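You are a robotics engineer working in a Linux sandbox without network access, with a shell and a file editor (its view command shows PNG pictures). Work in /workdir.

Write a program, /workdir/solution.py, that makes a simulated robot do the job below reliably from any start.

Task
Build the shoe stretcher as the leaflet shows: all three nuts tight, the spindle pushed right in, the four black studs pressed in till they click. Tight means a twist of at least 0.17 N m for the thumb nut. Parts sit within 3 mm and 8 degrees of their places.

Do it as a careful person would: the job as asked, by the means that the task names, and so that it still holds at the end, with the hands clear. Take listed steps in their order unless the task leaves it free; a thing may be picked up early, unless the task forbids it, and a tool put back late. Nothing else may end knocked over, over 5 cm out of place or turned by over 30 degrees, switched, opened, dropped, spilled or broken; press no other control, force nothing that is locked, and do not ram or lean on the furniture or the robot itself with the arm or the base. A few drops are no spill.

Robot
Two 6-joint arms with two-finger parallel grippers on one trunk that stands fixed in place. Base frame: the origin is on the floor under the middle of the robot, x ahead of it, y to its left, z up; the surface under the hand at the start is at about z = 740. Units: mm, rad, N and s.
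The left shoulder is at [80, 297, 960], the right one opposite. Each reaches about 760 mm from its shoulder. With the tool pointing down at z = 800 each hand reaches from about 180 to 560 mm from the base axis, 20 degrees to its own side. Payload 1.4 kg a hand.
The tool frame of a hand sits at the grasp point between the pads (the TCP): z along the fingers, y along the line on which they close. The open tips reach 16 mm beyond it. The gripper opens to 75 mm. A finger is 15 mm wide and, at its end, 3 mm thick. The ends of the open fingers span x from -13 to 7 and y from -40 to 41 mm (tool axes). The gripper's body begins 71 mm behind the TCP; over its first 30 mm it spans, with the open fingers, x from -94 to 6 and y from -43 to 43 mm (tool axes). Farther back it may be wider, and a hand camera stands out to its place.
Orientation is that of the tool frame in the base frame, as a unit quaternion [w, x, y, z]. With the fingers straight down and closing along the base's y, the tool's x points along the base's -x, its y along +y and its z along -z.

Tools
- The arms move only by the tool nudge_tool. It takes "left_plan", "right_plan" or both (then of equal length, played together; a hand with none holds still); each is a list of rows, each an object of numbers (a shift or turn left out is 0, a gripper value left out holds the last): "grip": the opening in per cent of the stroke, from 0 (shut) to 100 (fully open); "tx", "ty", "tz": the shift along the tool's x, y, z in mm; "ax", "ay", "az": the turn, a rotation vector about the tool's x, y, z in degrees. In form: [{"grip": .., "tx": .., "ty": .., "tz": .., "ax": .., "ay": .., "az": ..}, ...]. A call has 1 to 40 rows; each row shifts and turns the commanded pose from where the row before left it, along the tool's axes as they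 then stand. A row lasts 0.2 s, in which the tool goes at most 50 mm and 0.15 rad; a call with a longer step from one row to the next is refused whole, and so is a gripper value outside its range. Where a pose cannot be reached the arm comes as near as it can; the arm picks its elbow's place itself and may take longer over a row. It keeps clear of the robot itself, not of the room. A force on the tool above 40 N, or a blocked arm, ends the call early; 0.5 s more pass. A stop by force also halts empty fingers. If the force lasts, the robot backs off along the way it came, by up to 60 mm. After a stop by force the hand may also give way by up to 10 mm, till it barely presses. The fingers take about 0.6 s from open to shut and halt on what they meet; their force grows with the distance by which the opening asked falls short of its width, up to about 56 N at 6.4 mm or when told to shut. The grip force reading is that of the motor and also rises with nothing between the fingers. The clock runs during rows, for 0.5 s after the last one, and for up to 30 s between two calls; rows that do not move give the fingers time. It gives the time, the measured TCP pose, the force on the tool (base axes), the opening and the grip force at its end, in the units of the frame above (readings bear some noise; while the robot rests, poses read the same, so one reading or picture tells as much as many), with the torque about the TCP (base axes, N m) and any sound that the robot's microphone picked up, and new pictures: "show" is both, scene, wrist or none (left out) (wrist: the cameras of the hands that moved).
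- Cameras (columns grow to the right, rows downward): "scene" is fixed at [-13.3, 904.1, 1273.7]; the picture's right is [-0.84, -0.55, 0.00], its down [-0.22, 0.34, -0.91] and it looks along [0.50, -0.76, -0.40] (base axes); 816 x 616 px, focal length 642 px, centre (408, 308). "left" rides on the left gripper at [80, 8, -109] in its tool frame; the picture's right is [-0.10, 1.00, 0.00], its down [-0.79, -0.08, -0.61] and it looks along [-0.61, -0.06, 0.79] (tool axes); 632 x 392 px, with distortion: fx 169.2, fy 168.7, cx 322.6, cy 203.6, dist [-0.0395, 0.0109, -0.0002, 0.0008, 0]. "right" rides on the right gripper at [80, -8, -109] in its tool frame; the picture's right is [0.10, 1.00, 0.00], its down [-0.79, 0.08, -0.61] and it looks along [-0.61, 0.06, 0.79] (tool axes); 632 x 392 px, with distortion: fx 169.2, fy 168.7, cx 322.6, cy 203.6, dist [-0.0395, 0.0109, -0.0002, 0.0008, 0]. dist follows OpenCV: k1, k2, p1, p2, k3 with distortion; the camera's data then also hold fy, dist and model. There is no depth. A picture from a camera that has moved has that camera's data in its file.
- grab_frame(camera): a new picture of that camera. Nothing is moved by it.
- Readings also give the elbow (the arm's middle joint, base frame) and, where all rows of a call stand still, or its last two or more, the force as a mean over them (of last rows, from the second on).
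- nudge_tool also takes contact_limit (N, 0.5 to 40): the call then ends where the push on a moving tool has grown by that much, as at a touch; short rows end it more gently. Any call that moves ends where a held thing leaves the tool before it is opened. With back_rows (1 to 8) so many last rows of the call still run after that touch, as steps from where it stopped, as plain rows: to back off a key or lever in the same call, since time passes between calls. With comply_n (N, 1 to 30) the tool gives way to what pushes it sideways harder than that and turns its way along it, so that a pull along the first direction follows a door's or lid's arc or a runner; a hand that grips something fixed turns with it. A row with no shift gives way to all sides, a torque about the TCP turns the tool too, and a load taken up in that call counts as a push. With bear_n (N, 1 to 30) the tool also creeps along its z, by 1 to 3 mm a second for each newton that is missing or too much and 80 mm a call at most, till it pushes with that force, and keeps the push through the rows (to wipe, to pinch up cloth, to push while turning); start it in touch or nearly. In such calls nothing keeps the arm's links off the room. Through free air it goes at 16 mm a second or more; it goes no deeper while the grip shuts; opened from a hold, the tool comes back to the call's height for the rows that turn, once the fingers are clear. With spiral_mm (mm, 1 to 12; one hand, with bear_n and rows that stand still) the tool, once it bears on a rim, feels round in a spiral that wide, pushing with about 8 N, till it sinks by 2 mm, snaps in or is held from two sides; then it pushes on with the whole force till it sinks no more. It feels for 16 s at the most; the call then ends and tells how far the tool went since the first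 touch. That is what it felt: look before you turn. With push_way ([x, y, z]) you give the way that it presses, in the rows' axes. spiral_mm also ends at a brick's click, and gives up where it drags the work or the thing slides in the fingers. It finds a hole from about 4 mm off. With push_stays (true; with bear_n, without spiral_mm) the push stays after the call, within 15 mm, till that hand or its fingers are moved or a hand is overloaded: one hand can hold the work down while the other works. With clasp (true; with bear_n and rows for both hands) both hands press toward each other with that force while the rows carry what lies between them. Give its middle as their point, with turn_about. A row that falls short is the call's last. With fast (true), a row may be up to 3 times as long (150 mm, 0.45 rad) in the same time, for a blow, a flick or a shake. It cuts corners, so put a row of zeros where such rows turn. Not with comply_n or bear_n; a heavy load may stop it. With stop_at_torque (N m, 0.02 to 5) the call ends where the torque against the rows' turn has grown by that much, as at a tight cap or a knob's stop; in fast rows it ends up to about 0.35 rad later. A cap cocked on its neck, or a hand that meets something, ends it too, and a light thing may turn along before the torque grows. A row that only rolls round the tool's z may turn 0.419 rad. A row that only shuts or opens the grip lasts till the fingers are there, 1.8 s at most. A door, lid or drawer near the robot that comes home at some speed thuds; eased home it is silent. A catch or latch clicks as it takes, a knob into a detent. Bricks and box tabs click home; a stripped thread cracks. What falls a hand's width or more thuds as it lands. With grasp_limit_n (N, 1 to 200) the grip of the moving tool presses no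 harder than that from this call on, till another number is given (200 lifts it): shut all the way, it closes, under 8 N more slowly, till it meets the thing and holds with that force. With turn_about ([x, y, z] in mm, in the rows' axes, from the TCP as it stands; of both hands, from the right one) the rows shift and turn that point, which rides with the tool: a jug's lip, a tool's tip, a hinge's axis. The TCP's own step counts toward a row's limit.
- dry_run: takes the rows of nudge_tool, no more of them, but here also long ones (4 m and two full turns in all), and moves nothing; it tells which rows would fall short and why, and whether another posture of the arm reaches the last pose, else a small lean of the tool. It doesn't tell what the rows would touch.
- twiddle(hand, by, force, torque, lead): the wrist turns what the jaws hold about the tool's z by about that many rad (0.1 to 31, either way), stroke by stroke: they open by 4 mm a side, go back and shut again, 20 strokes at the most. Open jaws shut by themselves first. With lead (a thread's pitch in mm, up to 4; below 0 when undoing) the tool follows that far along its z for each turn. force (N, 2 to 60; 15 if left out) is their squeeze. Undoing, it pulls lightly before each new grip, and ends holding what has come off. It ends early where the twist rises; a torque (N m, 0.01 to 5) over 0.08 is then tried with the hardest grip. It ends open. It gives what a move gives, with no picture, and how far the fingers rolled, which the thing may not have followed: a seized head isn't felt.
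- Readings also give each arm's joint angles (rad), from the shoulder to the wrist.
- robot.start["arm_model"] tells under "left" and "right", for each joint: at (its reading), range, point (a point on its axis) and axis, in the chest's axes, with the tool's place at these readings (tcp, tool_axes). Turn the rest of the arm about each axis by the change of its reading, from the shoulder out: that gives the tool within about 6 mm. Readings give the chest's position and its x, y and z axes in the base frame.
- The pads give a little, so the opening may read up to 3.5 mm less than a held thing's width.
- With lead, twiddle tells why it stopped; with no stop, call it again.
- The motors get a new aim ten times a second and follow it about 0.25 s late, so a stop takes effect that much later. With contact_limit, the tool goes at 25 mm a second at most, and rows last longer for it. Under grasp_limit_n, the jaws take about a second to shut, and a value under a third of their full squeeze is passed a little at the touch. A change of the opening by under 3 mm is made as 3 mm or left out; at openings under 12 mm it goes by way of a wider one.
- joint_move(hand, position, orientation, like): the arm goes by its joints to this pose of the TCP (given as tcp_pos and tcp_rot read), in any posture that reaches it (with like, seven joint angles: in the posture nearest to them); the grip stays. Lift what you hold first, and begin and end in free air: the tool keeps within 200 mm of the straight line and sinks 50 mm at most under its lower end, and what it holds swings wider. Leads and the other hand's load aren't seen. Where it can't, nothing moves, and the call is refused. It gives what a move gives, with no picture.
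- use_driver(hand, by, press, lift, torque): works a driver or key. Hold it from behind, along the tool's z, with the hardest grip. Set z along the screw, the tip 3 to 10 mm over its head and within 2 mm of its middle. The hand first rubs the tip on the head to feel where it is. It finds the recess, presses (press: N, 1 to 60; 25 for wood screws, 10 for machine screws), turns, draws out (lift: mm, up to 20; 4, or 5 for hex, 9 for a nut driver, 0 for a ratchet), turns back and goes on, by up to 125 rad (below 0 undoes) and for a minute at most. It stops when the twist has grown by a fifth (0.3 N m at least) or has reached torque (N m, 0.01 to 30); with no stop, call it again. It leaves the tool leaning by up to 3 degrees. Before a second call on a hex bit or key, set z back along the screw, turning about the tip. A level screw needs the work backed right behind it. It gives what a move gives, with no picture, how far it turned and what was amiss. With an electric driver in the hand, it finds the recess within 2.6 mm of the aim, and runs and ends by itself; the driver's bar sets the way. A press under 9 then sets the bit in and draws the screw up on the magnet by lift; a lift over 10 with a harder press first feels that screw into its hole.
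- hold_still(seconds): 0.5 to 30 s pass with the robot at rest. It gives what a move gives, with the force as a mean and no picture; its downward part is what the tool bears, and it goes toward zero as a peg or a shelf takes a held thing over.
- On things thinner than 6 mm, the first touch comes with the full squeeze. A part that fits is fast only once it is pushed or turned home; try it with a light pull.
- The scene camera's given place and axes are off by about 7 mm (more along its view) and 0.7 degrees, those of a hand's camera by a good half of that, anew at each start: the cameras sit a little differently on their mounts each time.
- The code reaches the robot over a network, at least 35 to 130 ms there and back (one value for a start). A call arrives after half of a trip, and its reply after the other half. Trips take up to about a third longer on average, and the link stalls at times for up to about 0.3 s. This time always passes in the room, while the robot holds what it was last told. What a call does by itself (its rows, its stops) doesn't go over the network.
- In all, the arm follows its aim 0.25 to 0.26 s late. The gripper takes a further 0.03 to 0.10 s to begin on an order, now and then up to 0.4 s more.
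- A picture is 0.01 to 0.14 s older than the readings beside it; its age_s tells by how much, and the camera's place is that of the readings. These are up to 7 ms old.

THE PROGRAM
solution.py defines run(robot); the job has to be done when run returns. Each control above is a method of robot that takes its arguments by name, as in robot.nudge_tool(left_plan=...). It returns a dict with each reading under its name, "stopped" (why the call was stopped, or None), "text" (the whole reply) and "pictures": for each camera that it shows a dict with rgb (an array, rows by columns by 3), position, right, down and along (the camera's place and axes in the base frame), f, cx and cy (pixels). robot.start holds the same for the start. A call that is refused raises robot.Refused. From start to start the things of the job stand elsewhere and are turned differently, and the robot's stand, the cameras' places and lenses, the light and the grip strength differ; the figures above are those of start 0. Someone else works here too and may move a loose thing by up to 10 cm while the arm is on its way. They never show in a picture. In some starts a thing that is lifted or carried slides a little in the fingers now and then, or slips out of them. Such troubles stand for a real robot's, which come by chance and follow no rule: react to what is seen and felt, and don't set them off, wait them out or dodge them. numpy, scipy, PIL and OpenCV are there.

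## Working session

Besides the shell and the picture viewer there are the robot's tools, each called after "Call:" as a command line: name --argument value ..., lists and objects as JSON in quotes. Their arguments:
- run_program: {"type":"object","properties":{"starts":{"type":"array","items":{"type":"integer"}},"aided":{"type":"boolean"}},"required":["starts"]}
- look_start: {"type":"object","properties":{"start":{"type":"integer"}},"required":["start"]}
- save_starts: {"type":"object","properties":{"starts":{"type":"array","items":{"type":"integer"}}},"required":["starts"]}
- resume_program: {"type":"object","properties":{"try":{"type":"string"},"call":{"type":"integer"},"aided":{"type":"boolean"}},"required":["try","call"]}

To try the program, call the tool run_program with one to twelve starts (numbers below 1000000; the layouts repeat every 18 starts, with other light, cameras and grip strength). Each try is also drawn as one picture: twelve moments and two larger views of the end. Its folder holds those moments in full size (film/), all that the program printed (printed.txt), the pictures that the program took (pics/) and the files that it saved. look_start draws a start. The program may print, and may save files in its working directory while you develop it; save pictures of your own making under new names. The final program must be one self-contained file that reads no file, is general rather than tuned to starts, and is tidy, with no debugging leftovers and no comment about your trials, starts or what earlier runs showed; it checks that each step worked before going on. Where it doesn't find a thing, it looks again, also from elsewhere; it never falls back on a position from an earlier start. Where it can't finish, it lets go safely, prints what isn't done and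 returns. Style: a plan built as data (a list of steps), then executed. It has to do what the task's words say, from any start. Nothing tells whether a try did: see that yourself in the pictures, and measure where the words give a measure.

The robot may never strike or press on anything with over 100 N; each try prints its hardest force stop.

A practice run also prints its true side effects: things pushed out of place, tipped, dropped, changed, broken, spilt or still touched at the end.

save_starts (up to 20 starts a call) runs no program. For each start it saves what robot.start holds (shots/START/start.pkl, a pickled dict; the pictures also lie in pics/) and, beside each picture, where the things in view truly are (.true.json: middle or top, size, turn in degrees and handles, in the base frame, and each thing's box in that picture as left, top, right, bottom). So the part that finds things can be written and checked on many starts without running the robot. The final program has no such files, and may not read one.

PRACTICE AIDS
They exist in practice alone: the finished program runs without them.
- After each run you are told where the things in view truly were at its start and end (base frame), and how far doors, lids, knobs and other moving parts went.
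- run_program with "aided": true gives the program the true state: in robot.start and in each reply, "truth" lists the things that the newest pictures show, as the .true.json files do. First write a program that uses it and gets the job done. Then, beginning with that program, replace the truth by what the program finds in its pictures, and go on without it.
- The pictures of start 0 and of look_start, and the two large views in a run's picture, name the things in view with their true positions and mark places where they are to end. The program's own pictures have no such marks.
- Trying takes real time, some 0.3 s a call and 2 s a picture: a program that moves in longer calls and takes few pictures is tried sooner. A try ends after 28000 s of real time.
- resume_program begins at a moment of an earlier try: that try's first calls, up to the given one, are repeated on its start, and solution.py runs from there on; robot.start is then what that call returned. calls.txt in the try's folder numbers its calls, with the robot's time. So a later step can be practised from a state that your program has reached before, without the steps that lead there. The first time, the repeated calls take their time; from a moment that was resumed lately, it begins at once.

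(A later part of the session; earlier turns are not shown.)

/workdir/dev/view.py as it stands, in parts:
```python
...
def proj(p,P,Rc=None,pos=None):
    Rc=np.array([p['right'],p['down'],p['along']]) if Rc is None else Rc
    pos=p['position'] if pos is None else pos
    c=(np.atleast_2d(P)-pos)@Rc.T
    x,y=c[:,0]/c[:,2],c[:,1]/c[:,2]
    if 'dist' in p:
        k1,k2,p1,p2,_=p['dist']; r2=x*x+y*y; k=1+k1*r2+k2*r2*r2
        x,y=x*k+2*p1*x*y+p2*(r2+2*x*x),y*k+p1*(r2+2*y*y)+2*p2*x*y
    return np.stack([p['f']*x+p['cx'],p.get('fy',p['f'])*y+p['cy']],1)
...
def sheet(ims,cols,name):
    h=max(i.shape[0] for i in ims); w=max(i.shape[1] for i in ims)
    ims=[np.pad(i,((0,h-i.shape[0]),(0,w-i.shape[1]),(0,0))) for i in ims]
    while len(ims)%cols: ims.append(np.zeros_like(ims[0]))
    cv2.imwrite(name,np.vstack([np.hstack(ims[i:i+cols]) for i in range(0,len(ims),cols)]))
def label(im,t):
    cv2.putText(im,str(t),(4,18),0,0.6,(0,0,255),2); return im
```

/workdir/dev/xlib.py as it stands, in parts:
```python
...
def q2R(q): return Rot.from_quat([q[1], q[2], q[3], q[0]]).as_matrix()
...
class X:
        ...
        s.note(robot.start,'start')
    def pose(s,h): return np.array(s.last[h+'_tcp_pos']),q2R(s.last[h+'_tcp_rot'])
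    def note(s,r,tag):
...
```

View /workdir/w/b.png

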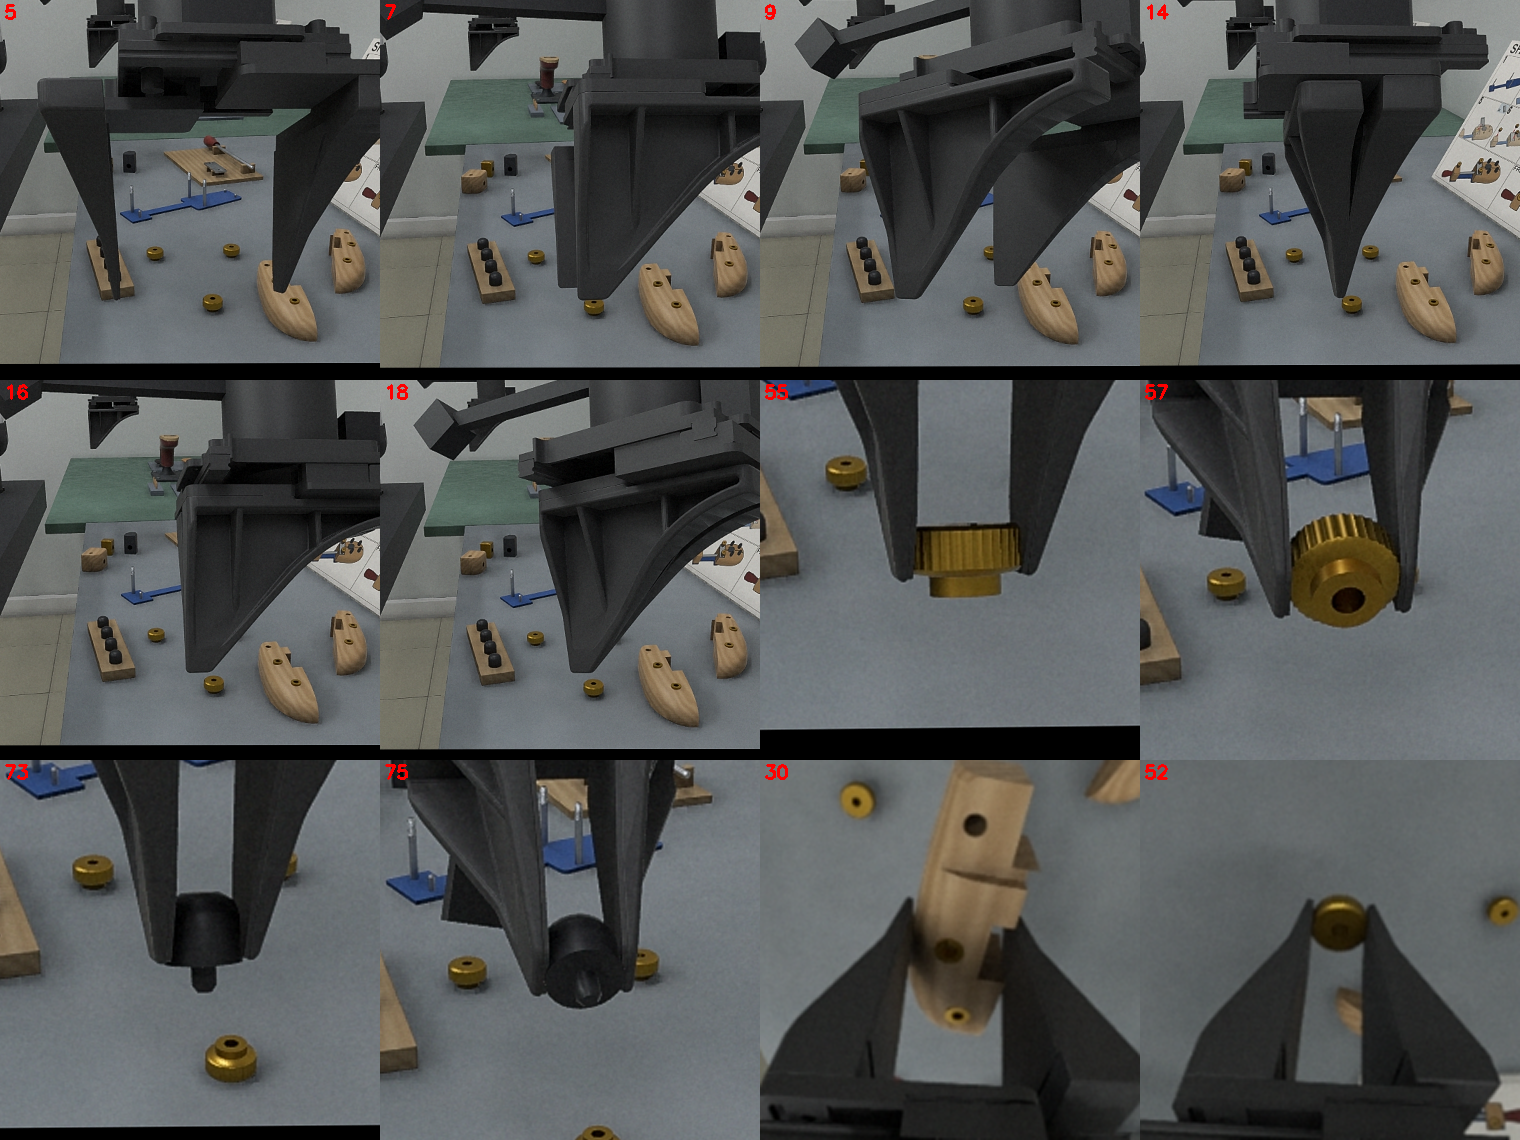

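```bash
cd /workdir
cat > dev/geo.py <<'EOF'
import numpy as np, cv2
from scipy.spatial import ConvexHull
from scipy.spatial.transform import Rotation as Rot

def unit(v):
    v=np.asarray(v,float); return v/np.maximum(np.linalg.norm(v,axis=-1,keepdims=True),1e-12)
def pose(p=(0,0,0),R=None):
    T=np.eye(4); T[:3,3]=p
    if R is not None: T[:3,:3]=R
    return T
def inv(T): return pose(-T[:3,:3].T@T[:3,3],T[:3,:3].T)
def apply(T,P): return np.asarray(P,float)@T[:3,:3].T+T[:3,3]
def rotv(v): return Rot.from_rotvec(v).as_matrix()
def logr(R): return Rot.from_matrix(R).as_rotvec()
def flat(x,y,yaw,z=740.): return pose((x,y,z),rotv([0,0,yaw]))
def ring(r,n=24,c=(0,0)):
    a=np.arange(n)*2*np.pi/n; r=r/np.cos(np.pi/n)**.5
    return np.stack([c[0]+r*np.cos(a),c[1]+r*np.sin(a)],1)
def prism(xy,z0,z1): return [(x,y,z) for x,y in xy for z in (z0,z1)]
def box(x0,x1,y0,y1,z0,z1): return prism([(x,y) for x in (x0,x1) for y in (y0,y1)],z0,z1)
def lathe(prof,c=(0,0),n=24): return [(x,y,z) for r,z in prof for x,y in ring(r,n,c)]
def along_x(P): return np.array(P)[:,[2,0,1]]

class Shape:
    def __init__(s,solids,circles=(),step=1.5,crease=40):
        s.solids=[]; E=[]; s.corners=[]
        for k,(pts,col,sig) in enumerate(solids):
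            h=ConvexHull(np.array(pts,float)); eq=h.equations
            s.solids.append(np.unique(eq.round(5),axis=0)); s.corners.append(h.points[h.vertices])
            for f,(tri,nb) in enumerate(zip(h.simplices,h.neighbors)):
                for j,g in enumerate(nb):
                    d=eq[f,:3]@eq[g,:3]
                    if g<f or d>1-1e-7: continue
                    a,b=h.points[tri[(j+1)%3]],h.points[tri[(j+2)%3]]; L=np.linalg.norm(b-a); n=max(1,round(L/step))
                    for t in (np.arange(n)+.5)/n:
                        E.append([*(a+t*(b-a)),*((b-a)/L),*eq[f,:3],*eq[g,:3],L/n,d<np.cos(np.radians(crease)),k,col,sig])
        E=np.array(E); keep=np.ones(len(E),bool)
        for k,eq in enumerate(s.solids):
            for off in (E[:,6:9],E[:,9:12]):
                keep&=(E[:,14]==k)|(((E[:,:3]+.15*off)@eq[:,:3].T+eq[:,3]).max(1)>.05)
        E=list(E[keep])
        for c,n,r,col,sig in circles:
            n=unit(n); u=unit(np.cross(n,[.3,.5,.1])); v=np.cross(n,u); m=max(12,round(2*np.pi*r/min(step,1.)))
            for a in np.arange(m)*2*np.pi/m:
                o=np.cos(a)*u+np.sin(a)*v
                E.append(np.array([*(np.array(c)+r*o),*np.cross(n,o),*n,*o,2*np.pi*r/m,2,-1,col,sig]))
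        E=np.array(E)
        s.P,s.T,s.N1,s.N2,s.len,s.kind,s.col,s.sig=E[:,:3],E[:,3:6],E[:,6:9],E[:,9:12],E[:,12],E[:,13].astype(int),E[:,15].astype(int),E[:,16]
        s.V=np.vstack(s.corners); s.mid=(s.V.min(0)+s.V.max(0))/2; s.rad=np.linalg.norm(s.V-s.mid,axis=1).max()
    def hides(s,eye,P,slack=.8):
        D=P-eye; L=np.linalg.norm(D,axis=1); D=D/L[:,None]; out=np.zeros(len(P),bool)
        for eq,V in zip(s.solids,s.corners):
            m=V.mean(0); r=np.linalg.norm(V-m,axis=1).max(); t=D@(m-eye)
            i=np.flatnonzero(((m-eye)@(m-eye)-t*t<r*r)&(t-r<L)&~out)
            if not len(i): continue
            den=D[i]@eq[:,:3].T; den[np.abs(den)<1e-9]=1e-9
            t=-(eq[:,:3]@eye+eq[:,3]+.05)/den
            t0=np.where(den<0,t,-1e9).max(1); t1=np.where(den>0,t,1e9).min(1)
            out[i]=(t0<t1)&(t0<L[i]-slack)&(t1>0)
        return out
    def seen(s,eye):
        d=unit(eye-s.P); a=(d*s.N1).sum(1); b=(d*s.N2).sum(1)
        rim=(a*b<0)&(s.kind<2)
        i=np.flatnonzero(rim|((s.kind==1)&(a>0)&(b>0))|((s.kind==2)&(a>.25)))
        i=i[~s.hides(eye,s.P[i])]
        return i,rim[i]

class Cam:
    def __init__(s,p):
        s.f=np.array([p['f'],p.get('fy',p['f'])]); s.c=np.array([p['cx'],p['cy']])-OFF; s.k=np.array(p.get('dist',[0]*5),float)
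        s.rgb=p['rgb']; s.size=np.array(s.rgb.shape[1::-1])
        U,_,Vt=np.linalg.svd(np.array([p['right'],p['down'],p['along']]).T)
        s.given=pose(p['position'],U@Vt); s.T=s.given.copy()
        s.img=cv2.GaussianBlur(np.log(s.rgb.astype(np.float32)+20),(0,0),.5)
    def pix(s,C):
        x=C[...,:2]/np.maximum(C[...,2:],1e-3); r2=np.minimum((x*x).sum(-1,keepdims=True),8)
        k1,k2,p1,p2=s.k[:4]; xy=2*x[...,:1]*x[...,1:]
        return (x*(1+k1*r2+k2*r2*r2)+xy*[p1,p2]+(r2+2*x*x)*[p2,p1])*s.f+s.c
    def project(s,P): return s.pix(apply(inv(s.T),P))
    def rays(s,uv):
        K=np.array([[s.f[0],0,s.c[0]],[0,s.f[1],s.c[1]],[0,0,1]])
        x=cv2.undistortPointsIter(np.asarray(uv,float).reshape(-1,1,2),K,s.k,None,None,(1,30,0)).reshape(-1,2)
        return np.c_[x,np.ones(len(x))]
    def ground(s,uv,z):
        d=s.rays(uv)@s.T[:3,:3].T; return s.T[:3,3]+d*((z-s.T[2,3])/d[:,2:])
OFF=0.5
def sample(img,uv):
    m=uv.astype(np.float32); return cv2.remap(img,m[...,0],m[...,1],cv2.INTER_LINEAR,borderMode=cv2.BORDER_REPLICATE)

def outline(cam,shape,T,others=(),gap=1.5):
    eye=apply(inv(T),cam.T[:3,3]); i,rim=shape.seen(eye)
    M=inv(cam.T)@T; C=apply(M,shape.P[i]); uv=cam.pix(C)
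    t=(cam.pix(C+.2*shape.T[i]@M[:3,:3].T)-uv)/.2; tl=np.linalg.norm(t,axis=1)
    n=np.c_[t[:,1],-t[:,0]]/np.maximum(tl,1e-9)[:,None]
    o=np.where((shape.kind[i]==2)[:,None],shape.N2[i],shape.N1[i]+shape.N2[i])
    n*=np.sign(((cam.pix(C+.2*o@M[:3,:3].T)-uv)*n).sum(1))[:,None]
    ok=(C[:,2]>15)&(uv>3).all(1)&(uv<cam.size-4).all(1)
    W=apply(T,shape.P[i])
    for sh,To in others:
        j=np.flatnonzero(ok); Ti=inv(To)
        if len(j): ok[j]=~sh.hides(apply(Ti,cam.T[:3,3]),apply(Ti,W[j]))
    w=shape.len[i]*tl/gap
    ok&=((i*0.6180339887)%1)<w
    return dict(i=i[ok],rim=rim[ok],uv=uv[ok],n=n[ok],P=shape.P[i[ok]],w=np.clip(w[ok],1,2))

def edges(cam,o,reach):
    s=np.arange(-reach-1,reach+1.01,.5); n=o['n']; t=n[:,::-1]*[1,-1]
    if not len(n): return np.zeros(0),np.zeros(0)
    pr=sum(sample(cam.img,o['uv'][:,None]+s[None,:,None]*n[:,None]+k*t[:,None]) for k in (-.7,0,.7))/3
    d=pr[:,2:]-pr[:,:-2]; s=s[1:-1]
    l=d.mean(2); g=np.sqrt(l*l+1.5*((d-l[...,None])**2).sum(2))
    pk=(g[:,1:-1]>=g[:,2:])&(g[:,1:-1]>g[:,:-2])
    sc=np.where(pk,np.sqrt(g[:,1:-1])*np.exp(-.5*(s[1:-1]/(.8*reach))**2),0)
    k=sc.argmax(1)+1; r=np.arange(len(k)); a,b,c=g[r,k-1],g[r,k],g[r,k+1]
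    off=s[k]+.25*(a-c)/np.minimum(a-2*b+c,-1e-6)
    return np.clip(off,-reach,reach),np.where(sc.max(1)>0,b,0)
EOF
cat > dev/models.py <<'EOF'
from geo import *
BLUE,WOOD,BRASS,BLACK,STEEL,RED,HOLE=range(7)
def rounded(pts,rs,n=5):
    out=[]; pts=np.array(pts,float)
    for i,(p,r) in enumerate(zip(pts,rs)):
        a,b=unit(pts[i-1]-p),unit(pts[(i+1)%len(pts)]-p); h=np.arccos(a@b)/2
        c=p+unit(a+b)*r/np.sin(h); u,v=p+a*r/np.tan(h)-c,p+b*r/np.tan(h)-c
        out+=[c+unit(u*(1-t)+v*t)*r for t in np.linspace(0,1,n)]
    return out
PAR=dict(
 frame=dict(t=3.,hx0=-108.,hx1=-73.,hy=24.,ny=9.,tx0=10.,tx1=108.,ty0=31.,ty1=23.,r=6.,px=26.,py=25.,ph=51.,qx=-93.,qy=15.,qh=51.,sx=-93.,sy=-15.,sh=14.,sr=2.5,ux=100.,uy=16.,uh=8.,ur=2.,pr=3.),
 heel=dict(x0=-18.,x1=18.,y=25.,h=34.,r0=14.,r1=3.,hx=0.,hy=15.,hr=3.5,bz=14.,br=5.,c=1.5),
 wedge=dict(x0=-13.5,xm=2.,x1=13.5,y=12.,y1=6.,h=40.,bz=14.,br=4.5),
 bearing=dict(x=11.,y=10.,h=30.,bz=14.,br=4.5),
 link=dict(x=12.,y=32.,h=4.,hy=25.,hr=3.5),
 nut=dict(r=11.3,h=14.,z=5.,rb=7.,hr=3.,c=1.),
 stud=dict(r=8.,z0=6.,z1=14.,h=20.,r2=6.,z2=18.5,r3=2.5),
 board=dict(x=120.,y=65.,h=6.),
 block=dict(x=75.,y=20.,h=14.),
 spindle=dict(r=4.,tip=120.,c=3.,x0=-58.,r0=8.,x1=-74.,r1=9.5,x2=-95.,r2=12.5,x3=-113.,r3=12.5,x4=-120.,r4=7.),
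)
def frame(t,hx0,hx1,hy,ny,tx0,tx1,ty0,ty1,r,px,py,ph,qx,qy,qh,sx,sy,sh,sr,ux,uy,uh,ur,pr):
    S=[(box(hx0,hx1,-hy,hy,0,t),BLUE,0),(box(hx1-1,tx0+1,-ny,ny,0,t),BLUE,0),
       (prism(rounded([(tx0,-ty0),(tx1,-ty1),(tx1,ty1),(tx0,ty0)],[r]*4),0,t),BLUE,0)]
    for x,y,rr,h in [(px,py,pr,ph),(px,-py,pr,ph),(qx,qy,pr,qh),(sx,sy,sr,sh),(ux,uy,ur,uh),(ux,-uy,ur,uh)]:
        S.append((lathe([(rr,t-1),(rr,h-.6),(rr-.6,h)],(x,y),16),STEEL,.3))
    return Shape(S)
def heel(x0,x1,y,h,r0,r1,hx,hy,hr,bz,br,c):
    o=lambda e:rounded([(x0+e,-y+e),(x1-e,-y+e),(x1-e,y-e),(x0+e,y-e)],[r0-e,r1-e/2,r1-e/2,r0-e],7)
    return Shape([(prism(o(0),0,h-c)+prism(o(c),0,h),WOOD,0)],[((hx,hy,h),(0,0,1),hr,HOLE,0),((x0,0,bz),(-1,0,0),br,HOLE,0),((x1,0,bz),(1,0,0),br,HOLE,0)],crease=50)
def wedge(x0,xm,x1,y,y1,h,bz,br):
    return Shape([(prism([(a,s*b) for a,b in[(x0,y),(xm,y),(x1,y1)] for s in(1,-1)],0,h),BLACK,0)],[((x0,0,bz),(-1,0,0),br,HOLE,0)])
def bearing(x,y,h,bz,br):
    return Shape([(box(-x,x,-y,y,0,h),BRASS,0)],[((s*x,0,bz),(s,0,0),br,HOLE,0) for s in(1,-1)])
def link(x,y,h,hy,hr):
    return Shape([(box(-x,x,-y,y,0,h),STEEL,0)],[((0,s*hy,h),(0,0,1),hr,HOLE,0) for s in(1,-1)])
def nut(r,h,z,rb,hr,c):
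    return Shape([(lathe([(r-c,z),(r,z+c),(r,h-c),(r-c,h)],n=32),BRASS,0),(lathe([(rb,0),(rb,z+1)]),BRASS,0)],[((0,0,h),(0,0,1),hr,HOLE,0)],crease=50)
def stud(r,z0,z1,h,r2,z2,r3):
    return Shape([(lathe([(r,z0),(r,z1),(r2,z2),(r3,h)]),BLACK,0)],crease=60)
def board(x,y,h): return Shape([(box(-x,x,-y,y,0,h),WOOD,0)],step=3)
block=board
def spindle(r,tip,c,x0,r0,x1,r1,x2,r2,x3,r3,x4,r4):
    return Shape([(along_x(lathe([(r,x0-1),(r,tip-c),(r-c*.7,tip)],n=16)),STEEL,0),(along_x(lathe([(r0,x0),(r1,x1)])),RED,0),(along_x(lathe([(r1,x1),(r2,x2),(r3,x3),(r4,x4)])),RED,0)],crease=70)
def make(n,par=None): return globals()[n](**(par or PAR[n]))
KIND={'stretcher frame':'frame','heel block':'heel','wedge':'wedge','brass bearing':'bearing','link plate':'link','thumb nut':'nut','pressure stud':'stud','spindle board':'board','plug block':'block','spindle':'spindle','left toe block':'toeL','right toe block':'toeR'}
def truepose(t):
    k=KIND[t['name']]; x,y,z=t['centre']; a=np.radians(t['yaw'])
    if k=='spindle': return flat(x,y,a,768.5)@pose(R=rotv([0,-np.radians(2.5),0]))
    return flat(x,y,a,t['foot_top_z'][0])
def draw(cam,objs,sc=3,others=(),crop=None):
    im=cv2.resize(np.ascontiguousarray(cam.rgb[...,::-1]),None,fx=sc,fy=sc,interpolation=cv2.INTER_CUBIC)
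    for k,(sh,T) in enumerate(objs):
        o=outline(cam,sh,T,[b for j,b in enumerate(objs) if j!=k]+list(others),gap=1.5)
        for (u,v),r in zip((o['uv']+.5)*sc-.5,o['rim']): cv2.circle(im,(int(u*16),int(v*16)),12,(0,255,0) if r else (255,0,255),-1,cv2.LINE_AA,4)
    return im if crop is None else im[crop[1]*sc:crop[3]*sc,crop[0]*sc:crop[2]*sc]
EOF
python3 - <<'EOF'
import sys; sys.path.insert(0,'/workdir/dev')
from models import *
from view import sheet,label
import pickle
L=pickle.load(open('/workdir/runs/003_start2/log.pkl','rb'))
SH={n:make(n) for n in PAR}
things={}
for r in L:
    for t in r.get('truth',[]):
        if KIND.get(t['name']) in SH: things[(t['name'],tuple(np.round(np.array(t['centre'])/20)))]=t
objs=[(SH[KIND[t['name']]],truepose(t)) for t in things.values()]
print(len(objs),{n:len(s.P) for n,s in SH.items()})
ims=[label(draw(Cam(list(L[i]['pictures'].values())[0]),objs,2,crop=(0,0,632,250)),i) for i in (2,15,29)]
sheet(ims,1,'/workdir/w/a.png')
EOF
```

```text
15 {'frame': 2814, 'heel': 1069, 'wedge': 314, 'bearing': 248, 'link': 292, 'nut': 467, 'stud': 360, 'board': 500, 'block': 272, 'spindle': 3096}
```

View /workdir/w/a.png

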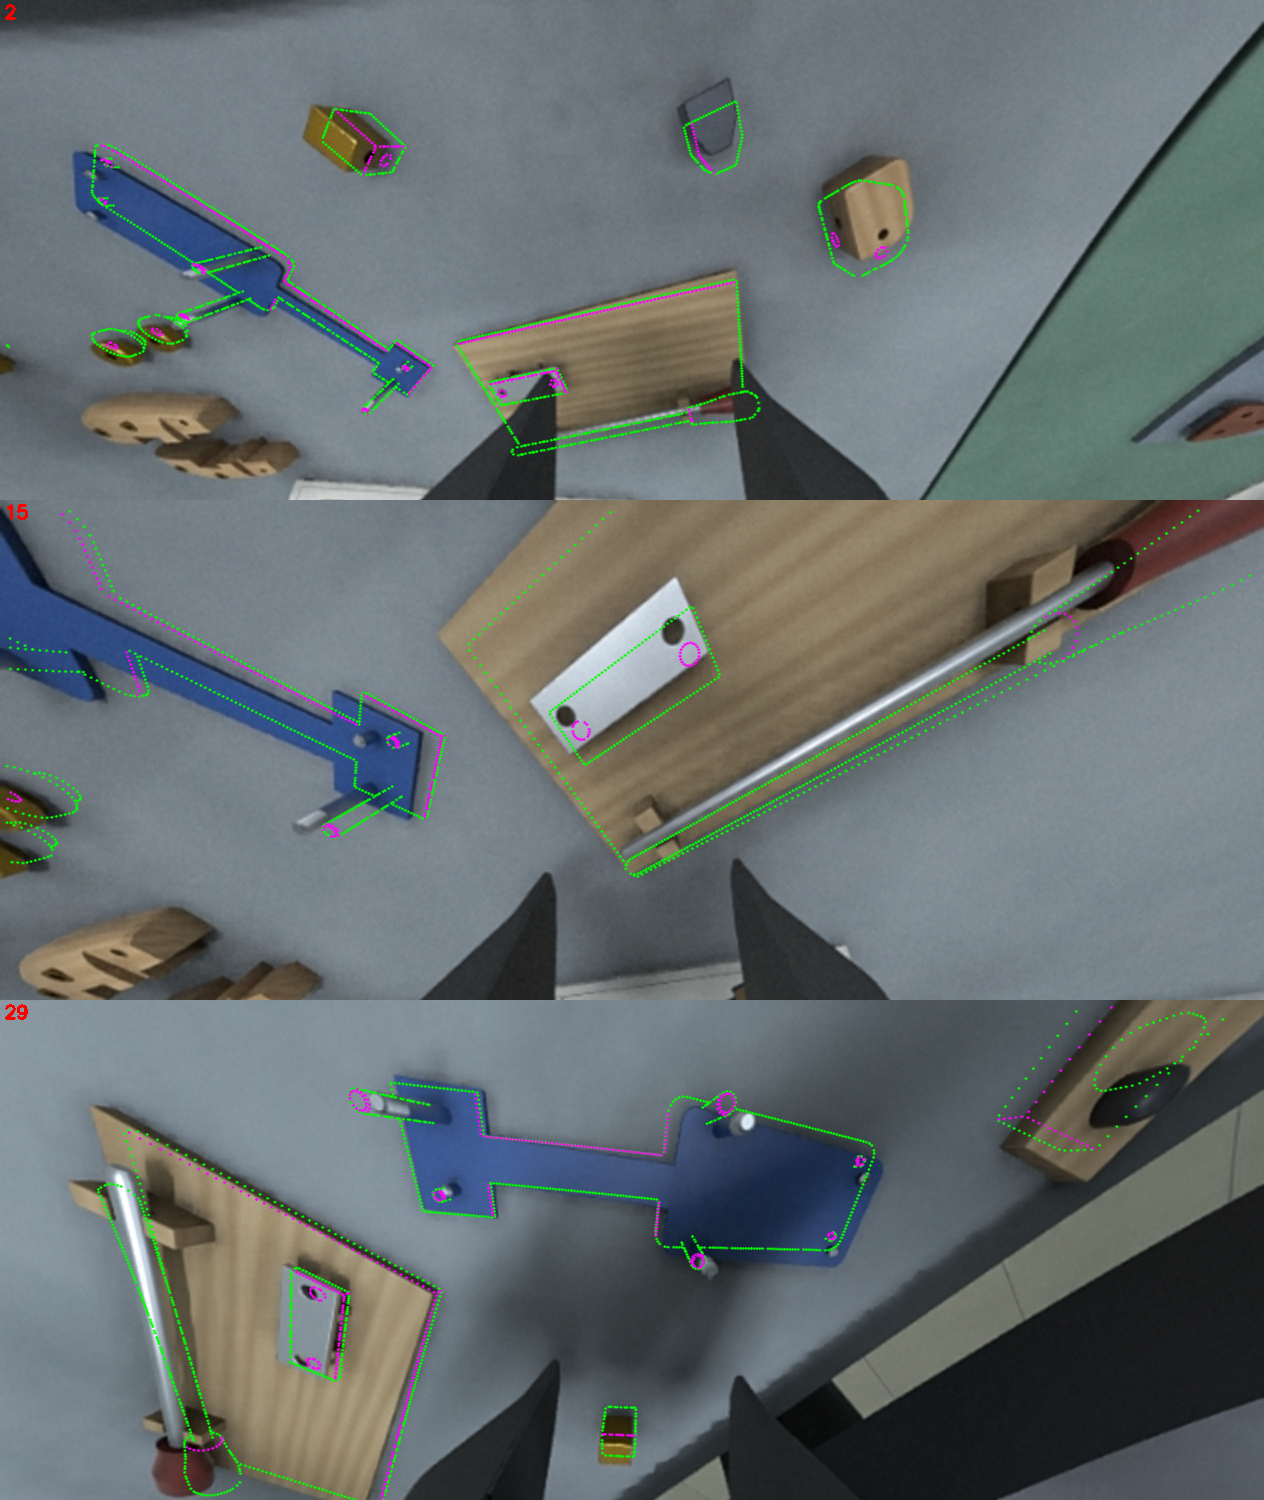

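```bash
cd /workdir; python3 - <<'EOF'
import sys; sys.path.insert(0,'/workdir/dev')
from models import *
from view import sheet,label,q2R
import pickle
L=pickle.load(open('/workdir/runs/005_start17/log.pkl','rb'))
ims=[]
for i in (12,23):
    p=L[i]['pictures']['right']
    im=(255*(np.clip(p['rgb'][160:330,170:470,::-1]/140.,0,1))**.7).astype(np.uint8)
    im=cv2.resize(im,None,fx=5,fy=5,interpolation=cv2.INTER_CUBIC)
    for u in range(180,470,20): cv2.putText(im,str(u),((u-170)*5-12,12),0,.4,(0,0,255),1); cv2.line(im,((u-170)*5+2,14),((u-170)*5+2,22),(0,0,255))
    for v in range(170,330,10): cv2.putText(im,str(v),(0,(v-160)*5+6),0,.4,(0,0,255),1); cv2.line(im,(28,(v-160)*5+2),(36,(v-160)*5+2),(0,0,255))
    ims.append(im)
    c=Cam(p); Tt=pose(L[i]['right_tcp_pos'],q2R(L[i]['right_tcp_rot'])); print((inv(Tt)@c.given).round(4), L[i]['right_gripper_width'])
sheet(ims,1,'/workdir/w/a.png')
for h in ('left','right'):
    M=np.mean([inv(pose(r[h+'_tcp_pos'],q2R(r[h+'_tcp_rot'])))@Cam(r['pictures'][h]).given for r in pickle.load(open('/workdir/runs/003_start2/log.pkl','rb')) if h in r.get('pictures',{})],0); print(h,M.round(4))
EOF
```

```text
Traceback (most recent call last):
  File "<stdin>", line 8, in <module>
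KeyError: 'right'
```

View /workdir/w/a.png

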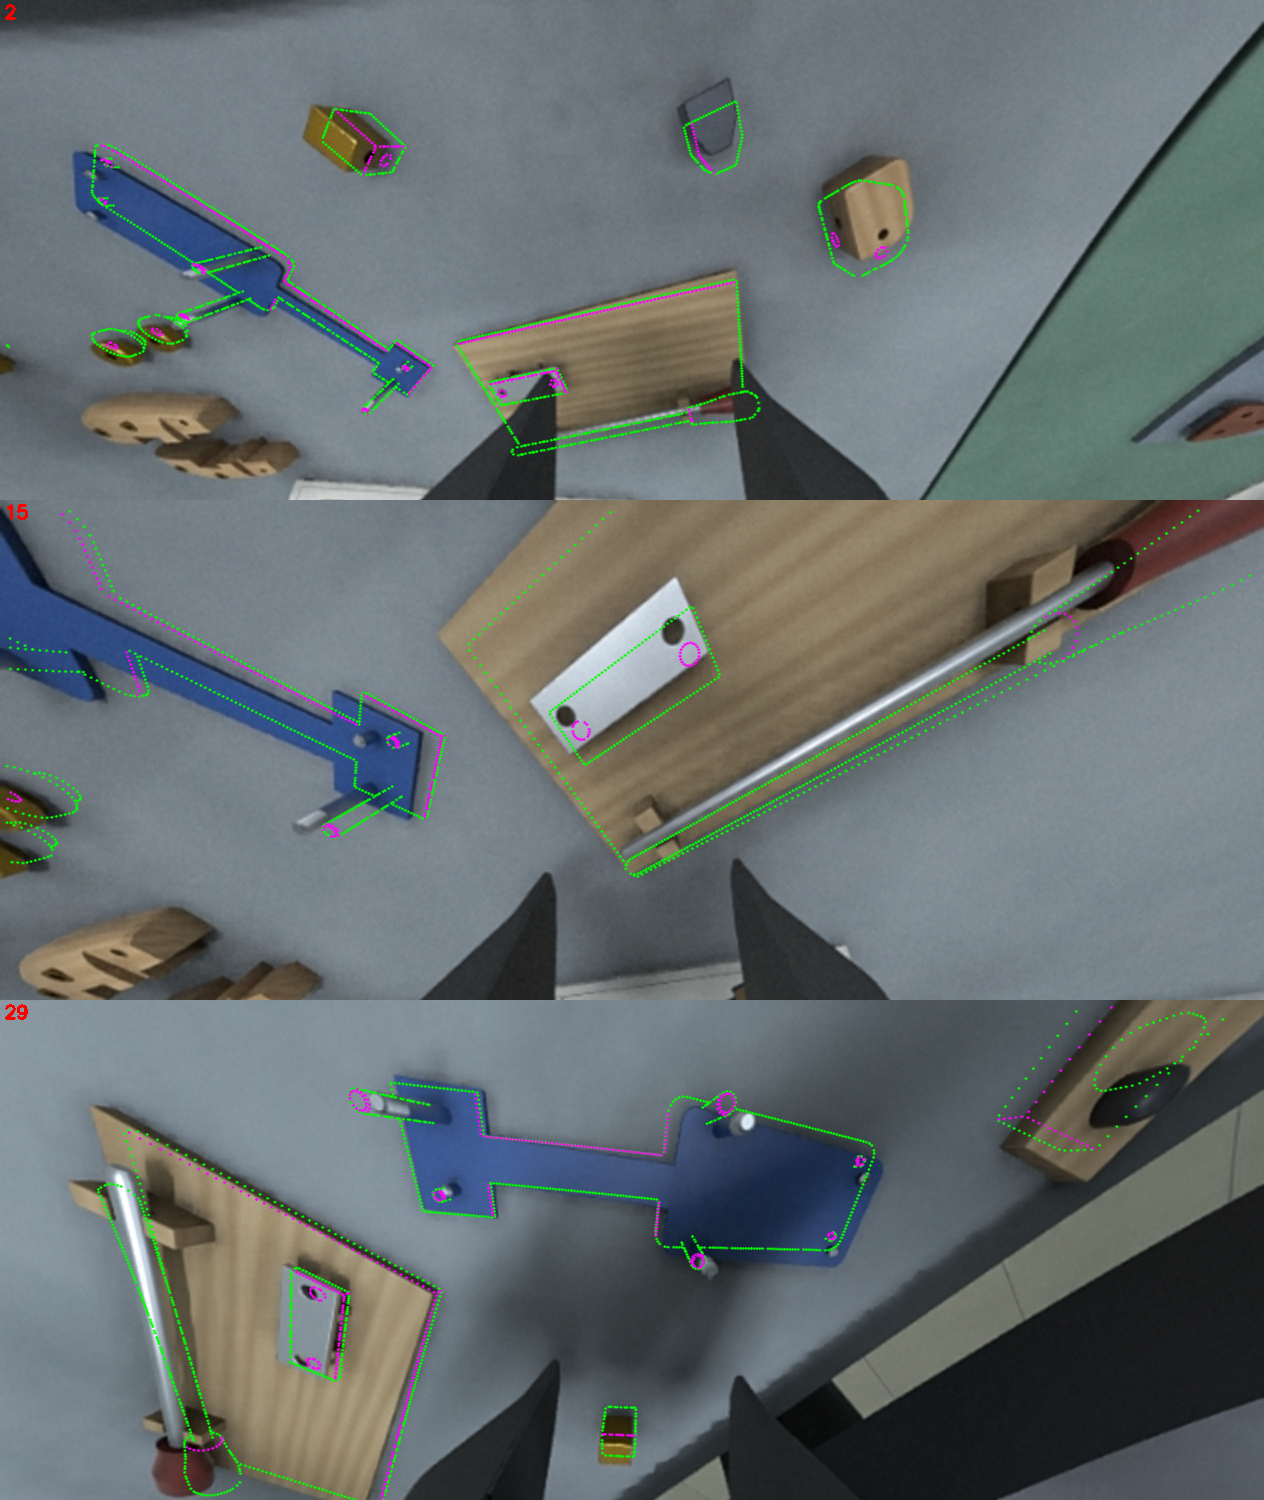

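```bash
cd /workdir; python3 - <<'EOF'
import sys; sys.path.insert(0,'/workdir/dev')
from models import *
from view import sheet,label,q2R
import pickle
L=pickle.load(open('/workdir/runs/005_start17/log.pkl','rb'))
print([(i,r['tag'],list(r.get('pictures',{}))) for i,r in enumerate(L) if r['tag'] in('shut','open')])
ims=[]
for i in ([i for i,r in enumerate(L) if r['tag']=='shut'][0],23):
    p=L[i]['pictures']['right']
    im=(255*(np.clip(p['rgb'][165:315,170:470,::-1]/140.,0,1))**.7).astype(np.uint8)
    im=cv2.resize(im,None,fx=4,fy=4,interpolation=cv2.INTER_CUBIC)
    for u in range(180,470,20): cv2.putText(im,str(u),((u-170)*4-12,12),0,.4,(0,0,255),1); cv2.line(im,((u-170)*4+2,14),((u-170)*4+2,22),(0,0,255))
    for v in range(170,315,10): cv2.putText(im,str(v),(0,(v-165)*4+6),0,.4,(0,0,255),1); cv2.line(im,(28,(v-165)*4+2),(36,(v-165)*4+2),(0,0,255))
    ims.append(im)
sheet(ims,1,'/workdir/w/a.png')
np.set_printoptions(precision=4)
for h in ('left','right'):
    M=np.mean([inv(pose(r[h+'_tcp_pos'],q2R(r[h+'_tcp_rot'])))@Cam(r['pictures'][h]).given for r in pickle.load(open('/workdir/runs/003_start2/log.pkl','rb')) if h in r.get('pictures',{})],0); print(h,M.round(4))
EOF
```

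```text
[(11, 'shut', ['right']), (20, 'open', ['right']), (21, 'open', ['right']), (22, 'open', ['right']), (23, 'open', ['right'])]
left [[  -0.0969   -0.7869   -0.6094   80.3647]
 [   0.9953   -0.0768   -0.0591    8.0877]
 [  -0.0003   -0.6123    0.7906 -109.338 ]
 [   0.        0.        0.        1.    ]]
right [[   0.0979   -0.7868   -0.6094   80.2414]
 [   0.9952    0.0774    0.06     -7.3853]
 [  -0.0001   -0.6123    0.7906 -109.5618]
 [   0.        0.        0.        1.    ]]
```

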